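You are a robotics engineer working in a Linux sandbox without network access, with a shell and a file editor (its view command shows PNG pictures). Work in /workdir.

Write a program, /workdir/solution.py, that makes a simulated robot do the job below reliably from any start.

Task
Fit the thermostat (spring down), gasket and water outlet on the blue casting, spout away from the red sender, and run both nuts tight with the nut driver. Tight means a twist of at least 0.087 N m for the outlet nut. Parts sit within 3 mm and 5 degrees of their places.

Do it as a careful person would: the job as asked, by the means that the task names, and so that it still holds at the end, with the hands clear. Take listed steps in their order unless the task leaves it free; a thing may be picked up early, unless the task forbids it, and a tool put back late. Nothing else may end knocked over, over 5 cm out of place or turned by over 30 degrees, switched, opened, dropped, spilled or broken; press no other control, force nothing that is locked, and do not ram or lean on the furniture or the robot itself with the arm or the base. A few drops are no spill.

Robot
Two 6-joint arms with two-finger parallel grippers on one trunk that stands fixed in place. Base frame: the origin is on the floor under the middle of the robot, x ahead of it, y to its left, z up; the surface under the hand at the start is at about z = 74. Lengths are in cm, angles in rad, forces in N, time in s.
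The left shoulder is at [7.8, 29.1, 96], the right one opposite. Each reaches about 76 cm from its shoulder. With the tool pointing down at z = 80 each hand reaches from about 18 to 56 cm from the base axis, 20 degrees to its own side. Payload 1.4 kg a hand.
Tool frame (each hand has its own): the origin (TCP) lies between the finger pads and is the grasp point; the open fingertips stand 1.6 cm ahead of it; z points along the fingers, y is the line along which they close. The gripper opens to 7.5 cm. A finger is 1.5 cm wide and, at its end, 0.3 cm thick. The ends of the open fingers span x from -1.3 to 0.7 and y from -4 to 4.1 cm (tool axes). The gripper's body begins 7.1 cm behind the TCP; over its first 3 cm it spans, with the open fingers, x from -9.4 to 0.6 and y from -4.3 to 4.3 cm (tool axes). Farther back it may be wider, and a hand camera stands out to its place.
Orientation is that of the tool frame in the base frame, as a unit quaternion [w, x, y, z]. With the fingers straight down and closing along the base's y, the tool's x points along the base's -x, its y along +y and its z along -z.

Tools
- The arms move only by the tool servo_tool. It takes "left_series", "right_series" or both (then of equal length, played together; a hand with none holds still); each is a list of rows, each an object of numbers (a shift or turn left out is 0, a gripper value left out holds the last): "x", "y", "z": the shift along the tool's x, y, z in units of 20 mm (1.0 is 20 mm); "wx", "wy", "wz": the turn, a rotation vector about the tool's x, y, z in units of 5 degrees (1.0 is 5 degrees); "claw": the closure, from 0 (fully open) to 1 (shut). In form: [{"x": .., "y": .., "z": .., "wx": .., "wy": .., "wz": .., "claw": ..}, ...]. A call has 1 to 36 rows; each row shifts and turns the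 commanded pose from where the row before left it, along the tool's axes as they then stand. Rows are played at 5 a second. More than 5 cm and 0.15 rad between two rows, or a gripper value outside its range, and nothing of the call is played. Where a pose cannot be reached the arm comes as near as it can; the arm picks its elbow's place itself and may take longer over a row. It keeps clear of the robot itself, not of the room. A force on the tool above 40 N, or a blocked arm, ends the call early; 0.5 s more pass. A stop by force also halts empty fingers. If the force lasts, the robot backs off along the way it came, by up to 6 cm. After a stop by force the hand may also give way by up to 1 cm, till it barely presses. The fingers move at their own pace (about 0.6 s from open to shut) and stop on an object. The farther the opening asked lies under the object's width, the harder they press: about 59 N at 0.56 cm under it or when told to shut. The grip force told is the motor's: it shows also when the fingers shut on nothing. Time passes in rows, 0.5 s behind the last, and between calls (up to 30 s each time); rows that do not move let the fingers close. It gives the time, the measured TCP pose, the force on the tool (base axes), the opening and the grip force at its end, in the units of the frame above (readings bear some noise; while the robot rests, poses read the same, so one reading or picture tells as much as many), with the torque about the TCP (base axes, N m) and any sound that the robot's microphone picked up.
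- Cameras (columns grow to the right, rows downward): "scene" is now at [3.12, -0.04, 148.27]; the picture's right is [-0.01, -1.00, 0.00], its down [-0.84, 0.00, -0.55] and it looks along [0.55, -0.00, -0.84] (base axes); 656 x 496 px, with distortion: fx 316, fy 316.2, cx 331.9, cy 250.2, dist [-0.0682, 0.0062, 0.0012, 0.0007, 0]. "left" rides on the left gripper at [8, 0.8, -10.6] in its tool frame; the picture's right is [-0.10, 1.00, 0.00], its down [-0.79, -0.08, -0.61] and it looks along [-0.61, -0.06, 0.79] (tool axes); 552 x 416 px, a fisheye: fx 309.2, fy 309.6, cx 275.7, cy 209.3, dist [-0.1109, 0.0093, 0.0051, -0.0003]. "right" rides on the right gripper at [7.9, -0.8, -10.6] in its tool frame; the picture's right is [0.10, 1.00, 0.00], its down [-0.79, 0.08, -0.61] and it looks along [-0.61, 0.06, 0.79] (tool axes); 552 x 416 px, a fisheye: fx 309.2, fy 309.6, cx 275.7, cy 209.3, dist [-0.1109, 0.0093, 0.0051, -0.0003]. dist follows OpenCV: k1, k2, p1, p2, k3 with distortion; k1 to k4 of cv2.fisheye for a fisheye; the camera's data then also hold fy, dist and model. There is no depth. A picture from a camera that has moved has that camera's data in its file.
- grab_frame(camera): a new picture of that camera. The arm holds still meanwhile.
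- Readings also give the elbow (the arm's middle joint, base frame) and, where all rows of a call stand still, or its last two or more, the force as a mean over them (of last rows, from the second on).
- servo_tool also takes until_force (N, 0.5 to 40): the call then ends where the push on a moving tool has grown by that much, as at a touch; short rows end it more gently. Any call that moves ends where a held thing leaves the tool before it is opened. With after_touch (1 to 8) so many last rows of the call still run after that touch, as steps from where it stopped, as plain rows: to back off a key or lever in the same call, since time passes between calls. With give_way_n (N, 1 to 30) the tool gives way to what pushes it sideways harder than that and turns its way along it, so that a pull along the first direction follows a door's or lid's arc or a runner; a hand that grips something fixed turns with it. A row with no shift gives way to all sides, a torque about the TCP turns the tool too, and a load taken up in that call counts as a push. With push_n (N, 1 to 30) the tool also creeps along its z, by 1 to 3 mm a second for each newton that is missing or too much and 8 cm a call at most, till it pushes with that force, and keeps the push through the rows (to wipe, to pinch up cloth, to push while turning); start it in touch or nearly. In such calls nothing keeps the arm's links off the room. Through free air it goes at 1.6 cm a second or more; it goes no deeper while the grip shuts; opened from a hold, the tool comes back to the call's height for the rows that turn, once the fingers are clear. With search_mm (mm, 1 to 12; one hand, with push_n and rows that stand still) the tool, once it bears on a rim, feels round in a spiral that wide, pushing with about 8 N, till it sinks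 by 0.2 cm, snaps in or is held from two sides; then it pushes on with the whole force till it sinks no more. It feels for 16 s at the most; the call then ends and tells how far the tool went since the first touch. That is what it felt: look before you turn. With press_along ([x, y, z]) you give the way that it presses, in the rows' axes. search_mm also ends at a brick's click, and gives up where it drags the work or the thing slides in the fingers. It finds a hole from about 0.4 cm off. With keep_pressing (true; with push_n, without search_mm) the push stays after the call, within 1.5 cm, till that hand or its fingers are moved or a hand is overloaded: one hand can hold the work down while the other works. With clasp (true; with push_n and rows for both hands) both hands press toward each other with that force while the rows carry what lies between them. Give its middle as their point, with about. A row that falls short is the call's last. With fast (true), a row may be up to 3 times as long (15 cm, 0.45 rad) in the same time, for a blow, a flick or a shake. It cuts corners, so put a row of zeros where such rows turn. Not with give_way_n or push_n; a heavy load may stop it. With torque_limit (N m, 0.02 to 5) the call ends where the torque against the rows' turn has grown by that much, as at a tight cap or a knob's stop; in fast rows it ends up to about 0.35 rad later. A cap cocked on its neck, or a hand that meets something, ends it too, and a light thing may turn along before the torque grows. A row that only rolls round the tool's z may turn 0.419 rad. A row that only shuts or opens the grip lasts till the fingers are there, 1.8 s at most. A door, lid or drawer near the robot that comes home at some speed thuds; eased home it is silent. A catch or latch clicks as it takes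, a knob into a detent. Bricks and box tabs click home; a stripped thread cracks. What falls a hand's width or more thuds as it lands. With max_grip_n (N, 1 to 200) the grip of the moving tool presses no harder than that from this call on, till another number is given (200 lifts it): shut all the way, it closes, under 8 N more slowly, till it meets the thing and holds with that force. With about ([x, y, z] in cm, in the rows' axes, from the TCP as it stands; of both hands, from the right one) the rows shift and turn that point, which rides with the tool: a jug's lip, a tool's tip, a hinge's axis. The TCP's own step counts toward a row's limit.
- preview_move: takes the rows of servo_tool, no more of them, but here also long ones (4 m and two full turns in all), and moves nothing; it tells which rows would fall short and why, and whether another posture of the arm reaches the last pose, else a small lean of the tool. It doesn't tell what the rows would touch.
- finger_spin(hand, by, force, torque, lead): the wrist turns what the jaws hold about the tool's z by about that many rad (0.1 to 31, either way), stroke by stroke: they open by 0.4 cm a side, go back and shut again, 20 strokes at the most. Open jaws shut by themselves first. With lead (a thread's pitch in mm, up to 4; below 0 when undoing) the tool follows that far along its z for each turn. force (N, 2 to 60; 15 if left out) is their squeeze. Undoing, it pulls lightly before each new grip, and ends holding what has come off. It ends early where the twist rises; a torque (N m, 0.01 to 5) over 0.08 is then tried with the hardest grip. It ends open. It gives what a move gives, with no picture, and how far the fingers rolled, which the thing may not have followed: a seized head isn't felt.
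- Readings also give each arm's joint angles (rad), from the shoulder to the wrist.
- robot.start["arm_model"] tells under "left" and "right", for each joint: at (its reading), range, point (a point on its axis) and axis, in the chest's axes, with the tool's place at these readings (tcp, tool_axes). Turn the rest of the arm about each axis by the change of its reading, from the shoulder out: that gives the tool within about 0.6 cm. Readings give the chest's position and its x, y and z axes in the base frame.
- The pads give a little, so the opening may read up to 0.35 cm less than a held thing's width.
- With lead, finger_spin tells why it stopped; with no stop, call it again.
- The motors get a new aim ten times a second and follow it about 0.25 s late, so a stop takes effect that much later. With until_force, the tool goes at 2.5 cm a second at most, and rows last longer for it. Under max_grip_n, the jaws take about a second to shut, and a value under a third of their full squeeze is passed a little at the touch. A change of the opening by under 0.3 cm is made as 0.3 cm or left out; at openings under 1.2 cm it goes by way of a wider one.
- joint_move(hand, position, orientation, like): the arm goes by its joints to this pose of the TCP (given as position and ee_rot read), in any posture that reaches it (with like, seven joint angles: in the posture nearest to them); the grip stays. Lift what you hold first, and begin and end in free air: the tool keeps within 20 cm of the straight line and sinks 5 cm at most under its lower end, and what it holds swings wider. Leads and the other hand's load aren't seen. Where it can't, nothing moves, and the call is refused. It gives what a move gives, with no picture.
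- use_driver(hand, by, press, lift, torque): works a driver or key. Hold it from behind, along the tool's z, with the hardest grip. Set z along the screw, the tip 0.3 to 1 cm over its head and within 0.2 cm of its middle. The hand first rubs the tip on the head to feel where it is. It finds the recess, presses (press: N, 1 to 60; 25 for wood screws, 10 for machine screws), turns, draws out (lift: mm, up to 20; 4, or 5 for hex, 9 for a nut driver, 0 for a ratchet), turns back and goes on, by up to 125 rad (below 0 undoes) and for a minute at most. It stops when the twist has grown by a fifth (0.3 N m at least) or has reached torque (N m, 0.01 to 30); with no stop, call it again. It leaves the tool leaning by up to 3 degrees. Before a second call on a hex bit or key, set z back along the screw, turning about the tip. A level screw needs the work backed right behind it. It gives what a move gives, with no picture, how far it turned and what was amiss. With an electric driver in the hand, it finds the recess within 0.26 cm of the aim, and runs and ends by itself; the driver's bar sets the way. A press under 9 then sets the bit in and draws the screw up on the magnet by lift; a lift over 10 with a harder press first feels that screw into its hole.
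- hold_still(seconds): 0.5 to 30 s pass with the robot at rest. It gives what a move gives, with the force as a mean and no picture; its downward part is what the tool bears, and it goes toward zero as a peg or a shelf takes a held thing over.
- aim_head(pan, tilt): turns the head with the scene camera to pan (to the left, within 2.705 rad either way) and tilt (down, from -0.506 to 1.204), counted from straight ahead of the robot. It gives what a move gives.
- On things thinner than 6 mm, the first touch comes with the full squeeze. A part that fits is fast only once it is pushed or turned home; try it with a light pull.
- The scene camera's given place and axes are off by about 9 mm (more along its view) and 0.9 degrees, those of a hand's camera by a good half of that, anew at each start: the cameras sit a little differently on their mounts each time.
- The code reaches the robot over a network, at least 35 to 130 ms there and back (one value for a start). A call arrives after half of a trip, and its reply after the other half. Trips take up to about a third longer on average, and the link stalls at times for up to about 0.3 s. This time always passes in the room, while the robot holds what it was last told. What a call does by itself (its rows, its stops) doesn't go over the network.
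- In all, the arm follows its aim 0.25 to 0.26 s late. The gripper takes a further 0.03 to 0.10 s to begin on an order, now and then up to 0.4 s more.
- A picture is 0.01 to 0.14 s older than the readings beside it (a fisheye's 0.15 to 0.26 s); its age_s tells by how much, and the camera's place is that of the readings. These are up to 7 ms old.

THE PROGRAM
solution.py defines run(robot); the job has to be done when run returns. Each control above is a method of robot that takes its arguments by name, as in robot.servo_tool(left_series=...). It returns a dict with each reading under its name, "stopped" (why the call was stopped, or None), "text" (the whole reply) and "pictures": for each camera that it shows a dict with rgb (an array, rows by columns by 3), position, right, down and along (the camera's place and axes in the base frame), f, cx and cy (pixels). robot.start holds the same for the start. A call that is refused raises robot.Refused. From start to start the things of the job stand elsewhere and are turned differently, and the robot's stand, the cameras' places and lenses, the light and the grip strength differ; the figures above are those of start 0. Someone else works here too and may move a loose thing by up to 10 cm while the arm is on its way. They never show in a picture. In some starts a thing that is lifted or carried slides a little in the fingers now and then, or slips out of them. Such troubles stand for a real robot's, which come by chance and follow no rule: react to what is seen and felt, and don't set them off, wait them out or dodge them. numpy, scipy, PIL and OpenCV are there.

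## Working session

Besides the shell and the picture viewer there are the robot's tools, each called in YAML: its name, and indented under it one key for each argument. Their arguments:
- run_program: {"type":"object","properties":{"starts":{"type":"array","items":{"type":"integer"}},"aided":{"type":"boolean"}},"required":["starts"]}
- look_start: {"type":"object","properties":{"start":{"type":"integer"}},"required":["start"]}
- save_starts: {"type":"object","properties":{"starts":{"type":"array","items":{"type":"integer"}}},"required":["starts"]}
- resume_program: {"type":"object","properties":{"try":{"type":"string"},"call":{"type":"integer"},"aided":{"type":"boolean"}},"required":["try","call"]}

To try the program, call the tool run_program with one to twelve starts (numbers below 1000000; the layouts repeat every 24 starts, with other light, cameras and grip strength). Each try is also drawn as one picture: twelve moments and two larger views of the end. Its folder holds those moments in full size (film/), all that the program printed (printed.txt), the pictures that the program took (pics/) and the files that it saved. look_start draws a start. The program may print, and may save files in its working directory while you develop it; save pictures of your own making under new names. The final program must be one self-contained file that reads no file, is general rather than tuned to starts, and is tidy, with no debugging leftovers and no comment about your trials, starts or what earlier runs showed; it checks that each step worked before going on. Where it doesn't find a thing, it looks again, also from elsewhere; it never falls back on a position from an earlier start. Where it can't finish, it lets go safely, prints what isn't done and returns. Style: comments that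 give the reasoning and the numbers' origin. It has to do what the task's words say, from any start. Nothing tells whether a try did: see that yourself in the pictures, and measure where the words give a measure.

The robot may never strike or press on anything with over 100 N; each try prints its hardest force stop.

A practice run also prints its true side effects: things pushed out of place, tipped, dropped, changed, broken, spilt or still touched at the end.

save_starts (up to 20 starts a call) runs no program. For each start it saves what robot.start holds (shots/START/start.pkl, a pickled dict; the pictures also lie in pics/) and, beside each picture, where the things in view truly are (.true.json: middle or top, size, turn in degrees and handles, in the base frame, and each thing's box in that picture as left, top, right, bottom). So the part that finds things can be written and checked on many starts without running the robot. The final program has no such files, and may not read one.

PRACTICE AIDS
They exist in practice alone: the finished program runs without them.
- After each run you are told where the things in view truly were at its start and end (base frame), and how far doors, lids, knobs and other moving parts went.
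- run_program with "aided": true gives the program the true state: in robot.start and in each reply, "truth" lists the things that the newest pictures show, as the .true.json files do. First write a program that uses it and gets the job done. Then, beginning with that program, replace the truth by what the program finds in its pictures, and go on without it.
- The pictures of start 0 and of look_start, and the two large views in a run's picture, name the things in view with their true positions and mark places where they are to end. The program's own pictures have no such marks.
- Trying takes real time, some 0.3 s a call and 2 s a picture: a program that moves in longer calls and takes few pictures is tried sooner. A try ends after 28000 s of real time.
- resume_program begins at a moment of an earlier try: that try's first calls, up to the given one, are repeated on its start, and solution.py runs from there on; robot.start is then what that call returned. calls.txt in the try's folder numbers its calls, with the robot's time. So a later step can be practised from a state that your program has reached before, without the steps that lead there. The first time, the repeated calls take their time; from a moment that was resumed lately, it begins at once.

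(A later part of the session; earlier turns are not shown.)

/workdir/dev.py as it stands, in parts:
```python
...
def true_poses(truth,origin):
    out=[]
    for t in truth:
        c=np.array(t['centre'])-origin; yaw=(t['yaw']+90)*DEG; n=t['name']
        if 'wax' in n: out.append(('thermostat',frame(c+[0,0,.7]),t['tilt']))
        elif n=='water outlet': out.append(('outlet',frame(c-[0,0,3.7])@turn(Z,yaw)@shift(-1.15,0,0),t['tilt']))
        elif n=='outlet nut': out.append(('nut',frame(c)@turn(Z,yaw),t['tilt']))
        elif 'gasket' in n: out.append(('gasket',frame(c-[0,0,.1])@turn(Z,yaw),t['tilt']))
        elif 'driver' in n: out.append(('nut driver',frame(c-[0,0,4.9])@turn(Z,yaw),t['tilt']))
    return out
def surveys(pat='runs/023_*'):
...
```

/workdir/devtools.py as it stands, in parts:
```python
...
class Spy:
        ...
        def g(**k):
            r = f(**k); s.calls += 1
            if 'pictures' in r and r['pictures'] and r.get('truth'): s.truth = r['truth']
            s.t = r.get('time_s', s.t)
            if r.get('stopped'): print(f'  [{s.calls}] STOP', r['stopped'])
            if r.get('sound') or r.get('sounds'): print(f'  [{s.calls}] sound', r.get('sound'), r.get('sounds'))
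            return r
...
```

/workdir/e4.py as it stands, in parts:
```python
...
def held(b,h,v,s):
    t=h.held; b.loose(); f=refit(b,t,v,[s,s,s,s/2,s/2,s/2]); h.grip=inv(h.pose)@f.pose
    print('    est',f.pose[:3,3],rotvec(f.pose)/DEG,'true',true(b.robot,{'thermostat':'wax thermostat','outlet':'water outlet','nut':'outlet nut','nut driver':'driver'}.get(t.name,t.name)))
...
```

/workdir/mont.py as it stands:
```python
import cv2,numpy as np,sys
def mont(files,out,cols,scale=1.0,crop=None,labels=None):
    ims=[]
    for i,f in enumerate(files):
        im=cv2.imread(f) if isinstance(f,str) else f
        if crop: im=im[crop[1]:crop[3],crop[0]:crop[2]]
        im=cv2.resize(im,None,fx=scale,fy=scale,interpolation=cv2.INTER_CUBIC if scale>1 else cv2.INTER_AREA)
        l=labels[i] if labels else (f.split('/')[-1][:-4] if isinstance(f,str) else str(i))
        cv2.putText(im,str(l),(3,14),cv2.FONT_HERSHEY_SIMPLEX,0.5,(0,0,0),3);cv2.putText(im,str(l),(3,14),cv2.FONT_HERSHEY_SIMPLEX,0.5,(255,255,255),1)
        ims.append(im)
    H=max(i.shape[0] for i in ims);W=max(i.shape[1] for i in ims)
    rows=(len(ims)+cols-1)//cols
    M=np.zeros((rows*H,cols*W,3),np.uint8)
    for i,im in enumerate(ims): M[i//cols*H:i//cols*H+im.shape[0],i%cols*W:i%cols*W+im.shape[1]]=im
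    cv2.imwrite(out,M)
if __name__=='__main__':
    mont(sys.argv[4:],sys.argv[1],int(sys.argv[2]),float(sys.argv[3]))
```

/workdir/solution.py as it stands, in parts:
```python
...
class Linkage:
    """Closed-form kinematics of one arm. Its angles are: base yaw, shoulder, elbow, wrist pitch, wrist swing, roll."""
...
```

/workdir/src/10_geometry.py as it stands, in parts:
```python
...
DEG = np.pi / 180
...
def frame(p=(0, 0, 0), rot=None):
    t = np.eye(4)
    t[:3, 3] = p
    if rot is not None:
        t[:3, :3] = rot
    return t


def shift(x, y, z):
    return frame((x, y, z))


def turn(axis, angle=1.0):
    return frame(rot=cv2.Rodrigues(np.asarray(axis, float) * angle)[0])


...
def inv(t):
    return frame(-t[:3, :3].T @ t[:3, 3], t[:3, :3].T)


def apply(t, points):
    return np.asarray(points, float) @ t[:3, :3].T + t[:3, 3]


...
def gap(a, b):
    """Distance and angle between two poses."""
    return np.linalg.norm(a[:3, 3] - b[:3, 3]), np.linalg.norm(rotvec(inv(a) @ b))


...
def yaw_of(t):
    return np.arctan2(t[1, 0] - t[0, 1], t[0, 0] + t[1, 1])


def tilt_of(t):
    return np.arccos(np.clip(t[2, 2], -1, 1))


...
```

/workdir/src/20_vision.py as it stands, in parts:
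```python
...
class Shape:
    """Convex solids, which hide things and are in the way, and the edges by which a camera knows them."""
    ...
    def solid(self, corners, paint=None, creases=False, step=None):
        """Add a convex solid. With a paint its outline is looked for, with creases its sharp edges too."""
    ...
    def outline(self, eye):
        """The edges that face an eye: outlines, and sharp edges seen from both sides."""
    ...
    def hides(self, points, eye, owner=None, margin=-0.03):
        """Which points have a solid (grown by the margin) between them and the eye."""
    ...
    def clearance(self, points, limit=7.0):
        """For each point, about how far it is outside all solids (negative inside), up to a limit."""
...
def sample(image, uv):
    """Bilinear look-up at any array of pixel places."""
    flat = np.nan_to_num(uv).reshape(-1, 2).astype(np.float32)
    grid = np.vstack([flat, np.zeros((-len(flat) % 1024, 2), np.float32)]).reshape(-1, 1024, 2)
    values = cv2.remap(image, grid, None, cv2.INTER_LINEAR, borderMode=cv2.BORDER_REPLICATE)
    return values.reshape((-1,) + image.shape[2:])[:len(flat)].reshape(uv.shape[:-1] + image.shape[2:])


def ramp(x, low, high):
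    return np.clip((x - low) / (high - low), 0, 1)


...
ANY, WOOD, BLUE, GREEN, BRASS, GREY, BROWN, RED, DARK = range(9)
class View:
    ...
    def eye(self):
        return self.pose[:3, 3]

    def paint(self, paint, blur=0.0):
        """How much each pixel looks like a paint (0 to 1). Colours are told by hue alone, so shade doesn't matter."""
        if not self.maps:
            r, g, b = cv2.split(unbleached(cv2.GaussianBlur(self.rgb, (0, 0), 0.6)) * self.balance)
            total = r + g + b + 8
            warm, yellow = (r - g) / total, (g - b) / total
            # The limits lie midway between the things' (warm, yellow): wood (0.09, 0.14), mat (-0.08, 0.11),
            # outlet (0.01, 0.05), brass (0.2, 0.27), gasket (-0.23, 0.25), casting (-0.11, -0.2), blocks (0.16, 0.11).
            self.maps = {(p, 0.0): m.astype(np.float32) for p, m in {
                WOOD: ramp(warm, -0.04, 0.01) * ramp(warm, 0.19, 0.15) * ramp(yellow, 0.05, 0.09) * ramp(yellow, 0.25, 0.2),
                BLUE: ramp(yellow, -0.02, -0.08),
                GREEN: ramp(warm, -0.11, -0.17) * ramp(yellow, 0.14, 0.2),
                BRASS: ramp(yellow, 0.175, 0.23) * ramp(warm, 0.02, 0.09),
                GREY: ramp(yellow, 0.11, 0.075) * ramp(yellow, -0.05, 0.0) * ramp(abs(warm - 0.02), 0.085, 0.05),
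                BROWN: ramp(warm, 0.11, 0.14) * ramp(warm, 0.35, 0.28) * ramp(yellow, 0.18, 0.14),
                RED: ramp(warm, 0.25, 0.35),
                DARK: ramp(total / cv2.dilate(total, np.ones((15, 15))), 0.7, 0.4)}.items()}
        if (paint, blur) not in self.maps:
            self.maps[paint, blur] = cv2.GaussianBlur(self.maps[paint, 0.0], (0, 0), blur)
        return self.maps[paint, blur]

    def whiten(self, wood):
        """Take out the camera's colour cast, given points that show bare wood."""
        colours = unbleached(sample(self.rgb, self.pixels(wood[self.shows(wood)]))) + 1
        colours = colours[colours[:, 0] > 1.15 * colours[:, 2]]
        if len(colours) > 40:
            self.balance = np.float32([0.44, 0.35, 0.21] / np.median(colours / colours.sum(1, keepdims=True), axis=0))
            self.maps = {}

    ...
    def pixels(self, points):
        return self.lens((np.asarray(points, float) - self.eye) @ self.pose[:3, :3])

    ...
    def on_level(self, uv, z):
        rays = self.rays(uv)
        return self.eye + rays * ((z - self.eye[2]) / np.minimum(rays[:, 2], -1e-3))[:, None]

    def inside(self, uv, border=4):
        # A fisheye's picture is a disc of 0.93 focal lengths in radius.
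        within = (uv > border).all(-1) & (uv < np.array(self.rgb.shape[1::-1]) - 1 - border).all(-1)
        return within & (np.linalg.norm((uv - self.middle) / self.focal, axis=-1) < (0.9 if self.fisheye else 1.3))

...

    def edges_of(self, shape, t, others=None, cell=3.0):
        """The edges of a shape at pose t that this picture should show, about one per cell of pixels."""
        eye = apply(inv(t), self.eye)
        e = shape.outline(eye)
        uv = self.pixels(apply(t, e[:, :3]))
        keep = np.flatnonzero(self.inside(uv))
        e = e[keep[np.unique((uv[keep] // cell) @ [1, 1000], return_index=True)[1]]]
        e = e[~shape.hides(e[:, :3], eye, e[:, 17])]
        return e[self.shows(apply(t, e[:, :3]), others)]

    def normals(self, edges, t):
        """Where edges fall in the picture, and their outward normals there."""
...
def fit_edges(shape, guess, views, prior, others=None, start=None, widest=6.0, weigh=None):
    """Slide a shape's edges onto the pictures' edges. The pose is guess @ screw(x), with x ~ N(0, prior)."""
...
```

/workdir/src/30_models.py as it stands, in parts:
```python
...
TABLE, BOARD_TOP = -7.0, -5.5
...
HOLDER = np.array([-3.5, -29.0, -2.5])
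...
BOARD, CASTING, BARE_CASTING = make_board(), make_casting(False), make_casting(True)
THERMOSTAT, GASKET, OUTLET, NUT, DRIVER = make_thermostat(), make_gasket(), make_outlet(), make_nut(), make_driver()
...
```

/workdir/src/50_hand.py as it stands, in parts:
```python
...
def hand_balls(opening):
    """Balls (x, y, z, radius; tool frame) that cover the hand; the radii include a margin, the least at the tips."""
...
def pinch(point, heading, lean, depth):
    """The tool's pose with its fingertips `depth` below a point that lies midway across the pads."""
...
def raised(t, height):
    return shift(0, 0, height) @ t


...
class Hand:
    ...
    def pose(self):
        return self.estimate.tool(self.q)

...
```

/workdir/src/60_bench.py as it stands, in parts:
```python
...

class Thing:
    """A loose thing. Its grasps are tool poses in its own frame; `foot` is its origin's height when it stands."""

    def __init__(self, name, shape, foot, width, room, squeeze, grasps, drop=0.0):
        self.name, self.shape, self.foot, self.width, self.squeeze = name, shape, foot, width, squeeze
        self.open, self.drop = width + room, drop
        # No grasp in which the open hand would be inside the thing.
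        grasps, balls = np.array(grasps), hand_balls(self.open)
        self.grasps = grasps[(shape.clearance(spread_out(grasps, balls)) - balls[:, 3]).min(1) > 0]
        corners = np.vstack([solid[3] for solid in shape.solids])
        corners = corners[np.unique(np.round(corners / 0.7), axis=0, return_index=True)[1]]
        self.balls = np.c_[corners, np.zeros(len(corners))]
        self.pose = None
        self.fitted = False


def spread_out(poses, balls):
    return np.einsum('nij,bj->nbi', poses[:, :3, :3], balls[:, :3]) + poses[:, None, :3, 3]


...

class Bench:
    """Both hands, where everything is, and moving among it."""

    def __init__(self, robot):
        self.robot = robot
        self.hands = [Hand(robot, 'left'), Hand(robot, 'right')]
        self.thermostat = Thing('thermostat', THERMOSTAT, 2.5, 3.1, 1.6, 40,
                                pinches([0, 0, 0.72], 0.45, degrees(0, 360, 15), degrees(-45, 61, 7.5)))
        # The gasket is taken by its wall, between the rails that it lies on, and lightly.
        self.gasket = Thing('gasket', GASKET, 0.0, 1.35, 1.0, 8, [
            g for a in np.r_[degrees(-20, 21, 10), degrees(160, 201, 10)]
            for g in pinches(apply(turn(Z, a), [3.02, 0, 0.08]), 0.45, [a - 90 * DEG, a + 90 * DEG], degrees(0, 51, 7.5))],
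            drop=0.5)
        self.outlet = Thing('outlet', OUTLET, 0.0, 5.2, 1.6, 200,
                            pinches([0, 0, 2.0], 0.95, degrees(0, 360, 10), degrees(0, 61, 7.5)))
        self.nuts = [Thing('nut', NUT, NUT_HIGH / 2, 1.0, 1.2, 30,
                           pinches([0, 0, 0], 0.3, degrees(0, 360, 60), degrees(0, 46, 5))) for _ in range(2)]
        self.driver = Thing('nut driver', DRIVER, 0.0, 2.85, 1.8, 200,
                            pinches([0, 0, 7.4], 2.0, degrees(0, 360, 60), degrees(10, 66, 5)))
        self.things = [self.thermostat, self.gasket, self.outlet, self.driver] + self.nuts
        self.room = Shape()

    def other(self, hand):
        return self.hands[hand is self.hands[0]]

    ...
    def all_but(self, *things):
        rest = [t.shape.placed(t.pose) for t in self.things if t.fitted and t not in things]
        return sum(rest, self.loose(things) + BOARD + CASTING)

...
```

View /workdir/v/a.png

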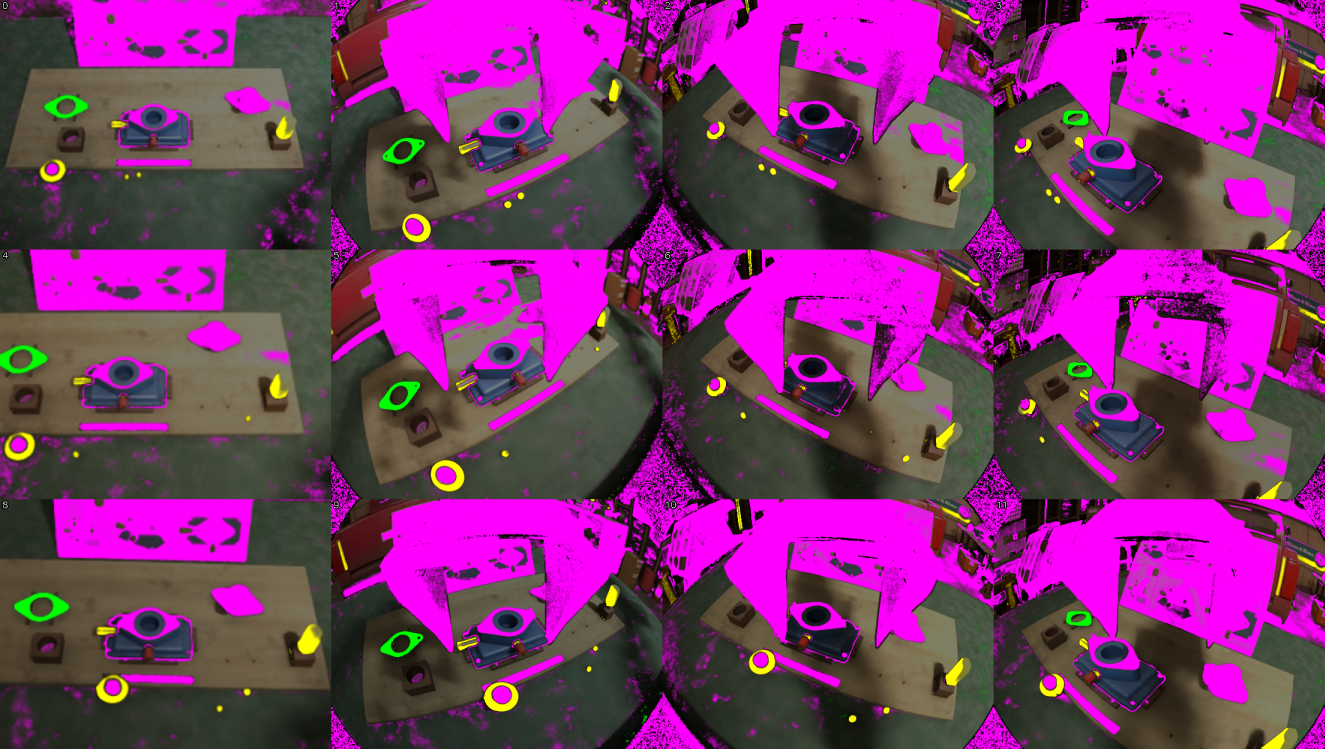

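```bash
cd /workdir && python - <<'EOF'
p='src/20_vision.py'; s=open(p).read()
s=s.replace("ramp(abs(warm - 0.02), 0.085, 0.05)","ramp(abs(warm - 0.03), 0.085, 0.05)")
s=s.rstrip('\n')+'''


def sweep(shape, guess, view, paint, reach):
    """Slide a guess over the table to where its outline best encloses the paint; returns a score and the pose."""
    e = shape.outline(apply(inv(guess), view.eye))
    e = e[e[:, 16] == paint]
    e = e[::len(e) // 120 + 1]
    e = e[~shape.hides(e[:, :3], apply(inv(guess), view.eye), e[:, 17])]
    if not len(e):
        return 0.0, guess
    uv, normal = view.normals(e, guess)
    rate = np.stack([view.pixels(apply(guess, e[:, :3]) + 0.1 * d) - uv for d in (X, Y)]) * 10
    steps = np.linspace(-reach, reach, 15)
    shifts = np.stack(np.meshgrid(steps, steps), -1).reshape(-1, 2)
    blur = float(np.clip(round(abs(rate).mean() * reach / 5), 1, 6))
    places, colour = uv + np.tensordot(shifts, rate, 1), view.paint(paint, blur)
    score = (sample(colour, places - 1.5 * blur * normal) - sample(colour, places + 1.5 * blur * normal)).mean(1)
    return score.max(), shift(*shifts[score.argmax()], 0) @ guess
'''
open(p,'w').write(s)
EOF
cat > src/55_things.py <<'EOF'


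# ---------------------------------------------------------------- loose things

def degrees(*args):
    return np.arange(*args) * DEG


def spun(t, step):
    return np.array([t @ turn(Z, a) for a in degrees(0, 360, step)])


def spread_out(poses, balls):
    return np.einsum('nij,bj->nbi', poses[:, :3, :3], balls[:, :3]) + poses[:, None, :3, 3]


def pinches(point, depth, headings, leans):
    return [pinch(point, heading, lean, depth) for heading in headings for lean in leans]


def over_board(point):
    """How far inside the board's edge a point is."""
    return min(15 - abs(point[0] - 5), 34 - abs(point[1]))


class Thing:
    """A loose thing: how it looks, how it can lie and how it can be held.

    middle, size: the middle and the least width of its patch of paint
    rests:  the ways it can lie, as (tilt, the direction in its own frame that it has fallen to, headings to try)
    twins:  turns in its own frame that leave it the same
    grasps: tool poses in its own frame; width and room: the jaws' opening on it, and how much more to come in"""

    def __init__(self, name, shape, paint, middle, size, rests, twins, grasps, width, room, squeeze):
        self.name, self.shape, self.paint, self.middle, self.size = name, shape, paint, np.array(middle, float), size
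        self.twins, self.width, self.open, self.squeeze = np.array(twins), width, width + room, squeeze
        corners = np.vstack([solid[3] for solid in shape.solids])
        self.rests = []
        for tilt, towards, headings in rests:
            fallen = turn(Y, tilt * DEG) @ turn(Z, -towards * DEG)
            self.rests += [raised(turn(Z, a * DEG) @ fallen, -apply(fallen, corners)[:, 2].min()) for a in headings]
        corners = corners[np.unique(np.round(corners / 0.7), axis=0, return_index=True)[1]]
        self.balls = np.c_[corners, np.zeros(len(corners))]
        # No grasp in which the open hand would be inside the thing.
        grasps, balls = np.array(grasps), hand_balls(self.open)
        self.grasps = grasps[(shape.clearance(spread_out(grasps, balls)) - balls[:, 3]).min(1) > 0]
        self.pose = None
        self.fitted = False

    def like(self, pose, other):
        """Of the poses that look the same as this one, the nearest to another."""
        twins = pose @ self.twins
        return twins[np.einsum('nij,ij->n', twins[:, :3, :3], other[:3, :3]).argmax()]

    def guesses(self, view, others):
        """Resting poses that fit the patches of its paint for which nothing known accounts."""
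        found = []
        for uv in view.patches(self.paint, self.size, others):
            for rest in self.rests:
                for level, side in ((TABLE, -1), (BOARD_TOP, 1)):
                    middle = apply(rest, self.middle)
                    place = view.on_level(uv, level + middle[2])[0] - middle
                    if side * over_board(place) > -0.5 * self.size:
                        found.append(sweep(self.shape, frame(place) @ rest, view, self.paint, 0.7 * self.size))
        return sorted(found, key=lambda f: -f[0])

    def spread(self, pose, across, up, tilt, spin):
        """A covariance, in its own frame, from spreads along and about the board's axes."""
        rot = np.kron(np.eye(2), pose[:3, :3])
        return rot.T @ np.diag(np.square([across, across, up, tilt, tilt, spin])) @ rot


def make_things():
    same, flip = np.eye(4), turn(X, np.pi)
    every = range(0, 360, 20)
    thermostat = Thing('thermostat', THERMOSTAT, BRASS, [0, 0, 0], 2.0,
                       [(0, 0, [0]), (56, 0, every), (146, 0, every)], spun(same, 15),
                       pinches([0, 0, 0.72], 0.45, degrees(0, 360, 15), degrees(-45, 61, 7.5)), 3.1, 1.6, 40)
    # The gasket is taken by its wall, between the rails that it lies on, and lightly.
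    gasket = Thing('gasket', GASKET, GREEN, [0, 0, 0], 3.0, [(0, 0, range(0, 180, 15))], spun(same, 180),
                   [g for a in np.r_[degrees(-20, 21, 10), degrees(160, 201, 10)] for g in
                    pinches(apply(turn(Z, a), [3.02, 0, 0.08]), 0.45, [a - 90 * DEG, a + 90 * DEG], degrees(0, 51, 7.5))],
                   1.35, 1.0, 8)
    outlet = Thing('outlet', OUTLET, GREY, [0.8, 0, 2.0], 3.6, [(0, 0, range(0, 360, 15))], [same],
                   pinches([0, 0, 2.0], 0.95, degrees(0, 360, 10), degrees(0, 61, 7.5)), 5.2, 1.6, 200)
    driver = Thing('nut driver', DRIVER, BRASS, [0, 0, 7.0], 2.4, [(90, 90, every)], spun(same, 60),
                   pinches([0, 0, 7.4], 2.0, degrees(0, 360, 60), degrees(10, 66, 5)), 2.85, 1.8, 200)
    nuts = [Thing('nut', NUT, BRASS, [0, 0, 0], 0.5, [(0, 0, (0, 20, 40)), (90, 90, range(0, 180, 30))],
                  [*spun(same, 60), *spun(flip, 60)],
                  pinches([0, 0, 0], 0.3, degrees(0, 360, 60), degrees(0, 46, 5)), 1.0, 1.2, 30) for _ in range(2)]
    return [thermostat, gasket, outlet, driver] + nuts
EOF
python - <<'EOF'
p='/workdir/src/20_vision.py'; s=open(p).read()
s=s.replace('''    def edges_of(self''','''    def patches(self, paint, size, others):
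        """The middles (px) of the patches of a paint that are about `size` cm wide or more, but for known things."""
        cell = 0.15 if size < 1 else 0.3
        grid = np.stack(np.meshgrid(np.arange(-28, 21, cell), np.arange(-46, 46, cell), [-5.0]), -1)[:, :, 0]
        uv = self.pixels(grid)
        mask = (sample(self.paint(paint), uv) > 0.5) & self.inside(uv)
        mask[mask] = ~(others.hides(grid[mask], self.eye, margin=0.35)
                       | self.screen.hides(apply(inv(self.pose), grid[mask]), np.zeros(3), margin=0.3))

        def disc(width):
            return cv2.getStructuringElement(cv2.MORPH_ELLIPSE, (int(width / cell) | 1,) * 2)

        # Rings are closed up, except by the grey of the outlet, which has none and whose hue also shows in specks.
        mask = cv2.morphologyEx(mask.astype(np.uint8), cv2.MORPH_CLOSE, disc(0.3 if paint == GREY else 1.8 * size))
        count, labels, stats, _ = cv2.connectedComponentsWithStats(cv2.morphologyEx(mask, cv2.MORPH_OPEN, disc(0.7 * size)))
        return [uv[labels == i].mean(0) for i in range(1, count) if stats[i, 4] * cell ** 2 < 25 * size ** 2]

    def edges_of(self''')
open(p,'w').write(s)
p='/workdir/src/60_bench.py'; s=open(p).read()
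a=s.index("class Thing:"); b=s.index("class Bench:")
s=s[:a]+s[b:]
a=s.index("        self.thermostat = Thing("); b=s.index("        self.room = Shape()\n")
s=s[:a]+'''        self.things = make_things()
        self.thermostat, self.gasket, self.outlet, self.driver, *self.nuts = self.things
'''+s[b:]
open(p,'w').write(s)
EOF
cat > t22.py <<'EOF'
from dev import *
WOODS=np.stack(np.meshgrid(np.arange(-7,19.),np.arange(-32,33.,1),[BOARD_TOP+.05]),-1).reshape(-1,3)
def spot(b,thing,views,known=()):
    others=b.all_but(thing)
    guesses=[g for v in views for s,g in thing.guesses(v,others)[:4] if s>.1]
    fits=[fit_edges(thing.shape,g,views,thing.spread(g,.15*thing.size+.1,.05,.01,.2),others,widest=4) for g in list(known)+guesses]
    return sorted(fits,key=lambda f:-f.share*min(1,f.count/40))
for n,b,vs,tp in surveys():
    if sys.argv[1:] and n not in sys.argv[1:]: continue
    b.things=make_things(); b.thermostat,b.gasket,b.outlet,b.driver,*b.nuts=b.things
    for v in vs: v.whiten(WOODS[~CASTING.hides(WOODS,v.eye)])
    for t in [b.driver,b.gasket,b.thermostat,b.outlet]+b.nuts:
        t0=time.time()
        known={'gasket':[shift(6.5,22,-4.7)],'nut driver':[frame(HOLDER-3*Z)]}.get(t.name,[])
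        fs=spot(b,t,vs[1:],known)
        if not fs: print(n,t.name,'none'); continue
        f=fs[0]; t.pose=f.pose
        tt=min([(np.linalg.norm(p[:3,3]-f.pose[:3,3]),i) for i,(a,p,_) in enumerate(tp) if a==t.name])[1]; _,p,tilt=tp[tt]
        riv=[g for g in fs if gap(t.like(g.pose,f.pose),f.pose)[0]>.4 or gap(t.like(g.pose,f.pose),f.pose)[1]>.4]
        print(f'{n:>2} {t.name:11} {f.share:.2f} {f.count:4d} n={len(fs):2d} rival {riv[0].share if riv else 0:.2f}',(f.pose[:3,3]-p[:3,3]).round(2),'tilt %.0f/%d'%(tilt_of(f.pose)/DEG,tilt),'yaw %.0f'%(yaw_of(inv(p)@t.like(f.pose,p))/DEG),'%.1fs'%(time.time()-t0))
EOF
python t22.py 1 3 5 9
```

```text
 1 nut driver  0.75  167 n=25 rival 0.36 [ 0.05 -0.2  -0.03] tilt 0/0 yaw 5 2.6s
 1 gasket      0.94  551 n=21 rival 0.77 [-0.02  0.02  0.01] tilt 0/0 yaw -0 1.8s
 1 thermostat  0.93  477 n=24 rival 0.49 [-0.57  0.04 -0.25] tilt 55/55 yaw -2 3.3s
 1 outlet      0.80  441 n=16 rival 0.63 [-0.05 -0.18 -0.07] tilt 0/0 yaw 0 2.5s
 1 nut         0.94   73 n=24 rival 0.92 [ 0.   -0.04  0.07] tilt 0/0 yaw 14 2.2s
 1 nut         0.94   60 n=24 rival 0.92 [-0.02 -0.03  0.06] tilt 0/0 yaw -4 2.3s
 3 nut driver  0.74  161 n=25 rival 0.36 [ 0.   -0.12 -0.01] tilt 0/0 yaw 5 2.5s
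 3 gasket      0.95  537 n=21 rival 0.81 [ 0.08  0.04 -0.03] tilt 1/0 yaw -0 2.1s
 3 thermostat  0.98  332 n=20 rival 0.58 [-0.07  0.03  0.09] tilt 0/0 yaw 2 2.2s
 3 outlet      0.81  645 n=24 rival 0.69 [ 0.21 -0.06 -0.1 ] tilt 1/0 yaw -1 4.3s
 3 nut         0.96  115 n=24 rival 0.96 [-0.03  0.01  0.11] tilt 0/0 yaw -2 2.0s
 3 nut         0.97   96 n=24 rival 0.96 [-0.02 -0.01  0.1 ] tilt 0/0 yaw -8 2.0s
 5 nut driver  0.77  158 n=25 rival 0.42 [ 0.04 -0.16 -0.03] tilt 0/0 yaw 6 2.3s
 5 gasket      0.96  544 n=21 rival 0.78 [ 0.04  0.03 -0.02] tilt 0/0 yaw -0 1.8s
 5 thermostat  0.94  530 n=24 rival 0.55 [-0.04  0.01  0.12] tilt 0/0 yaw -2 2.5s
 5 outlet      0.77  439 n=16 rival 0.69 [-0.    0.22 -0.11] tilt 0/0 yaw 0 2.5s
 5 nut         0.87  118 n=24 rival 0.85 [-0.03  0.04  0.05] tilt 0/0 yaw 4 1.9s
 5 nut         0.86  101 n=24 rival 0.86 [-0.05  0.01  0.05] tilt 0/0 yaw 4 1.7s
 9 nut driver  0.76  171 n=25 rival 0.39 [ 0.   -0.17 -0.02] tilt 0/0 yaw 5 2.4s
 9 gasket      0.94  542 n=21 rival 0.79 [ 0.08  0.03 -0.04] tilt 1/0 yaw -0 1.9s
 9 thermostat  0.94  523 n=24 rival 0.57 [-0.04  0.03  0.11] tilt 0/0 yaw -2 2.8s
 9 outlet      0.83  537 n=24 rival 0.74 [ 0.23 -0.05 -0.07] tilt 0/0 yaw -0 3.8s
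 9 nut         0.91   72 n=20 rival 0.90 [-0.03 -0.04  0.01] tilt 90/90 yaw -28 1.5s
 9 nut         0.90   80 n=20 rival 0.87 [ 0.01 -0.02  0.12] tilt 90/0 yaw -7 1.5s
```

```bash
cd /workdir && sed -n '1146,1190p' runs/020_start2/solution.py | cut -c1-260; python - <<'EOF'
import os; os.chdir('/workdir')
exec(open('dev.py').read())
s=pickle.load(open('shots/2/start.pkl','rb')); a=Linkage(s['arm_model']['right'],s['chest position']); print(a.limits/DEG, a.root, a.wrist,a.upper,a.fore,a.drop)
EOF
```

```text
def run(robot):
    robot=Spy(robot); b=resume(robot,'/workdir/runs/013_start2/ck_driver.pkl'); h=b.hands[1]; t=h.held; nut=b.nuts[0]
    def head(c): T=c@inv(h.grip); return np.arctan2(T[1,2],T[0,2])
    TOP=2.3
    def aligned():
        yaw=(nuts(robot)[0][1]+90 if nuts(robot) else 40)*DEG
        return min([shift(0,STUD_Y,TOP)@turn(Z,yaw+30*DEG+k*60*DEG) for k in range(6)],key=lambda c:abs(head(c)/DEG-30))
    def H(c): return c@inv(h.grip)
    def path(*keys):
        P=[]; a=h.sent
        for c,f,n in keys: e=aim(h,c,np.array(f,float)); P+=[blend(a,e,s) for s in np.arange(1,n+1)/n]; a=e
        h.play(P+P[-1:])
    def tell(tag):
        v=b.look(h); b.loose(); f=locate(t.shape,t.pose,[v],[.03]*3+[.015]*3,b.all_but(t)); h.grip=inv(h.pose)@f.pose
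        print('%-6s'%tag,f.pose[:3,3],rotvec(f.pose)/DEG,'F',h.force,'T',h.torque,'dq',(h.q-h.arm.inverse(h.sent))/DEG,nuts(robot))
    goal=aligned()@turn(Z,30*DEG)
    b.go(h,H(raised(goal,2.5))); tell('hi'); O=np.zeros(3)
    u=-np.array([np.cos(head(goal)),np.sin(head(goal)),0]); v=np.cross(Z,u)
    def T(d,z,a,tw=0): return frame(d*u+z*Z)@about(goal[:3,3],turn(v,a*DEG))@goal@turn(Z,tw*DEG)
    h.line(H(T(.3,.7,9)),3); tell('over')
    path((T(.3,-.5,9),O,5),(T(.3,-.5,9),-2*Z,3),(T(0,-.4,9),-2*Z-2*u,5)); tell('drag')
    path((T(0,-.4,0),-3*Z-1*u,8),(T(0,-.7,0,-10),-3*Z,5),(T(0,-1.2,0,-25),-2*Z,5),(T(0,-1.3,0,-25),O,3)); tell('in')
    h.jaws(4.6); print(nuts(robot)); see(b,h); print(nuts(robot))
    b.goal=goal
    checkpoint(b,'standing')
    def arc(a0,a1,z,n): return h.commands([H(T(0,z,0,a0+(a1-a0)*s)) for s in eased(n)])
    z=-1.2
    for k in range(14):
        back=arc(-25,35,z,12); fwd=arc(35,-25,z,12)
        h.play([h.sent]*3+back+back[-1:]*5+fwd+fwd[-1:]*2,[4.6]*16+[0]*18,max_grip_n=200)
        print(k,h.opening,end=' '); tell('stroke')
        z=max(-1.45,(h.pose@h.grip)[2,3]-TOP-.05) if 0 else z
    checkpoint(b,'strokes')
[[-148.    173.  ]
 [ -88.    118.  ]
 [ -59.07   85.  ]
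 [-178.     -2.  ]
 [ -88.     88.  ]
 [-118.    118.  ]] [  6.   -30.    95.99] [ -4.39   0.   -16.63] 26.405843472533874 25.225275023173925 7.3965700489961534
```

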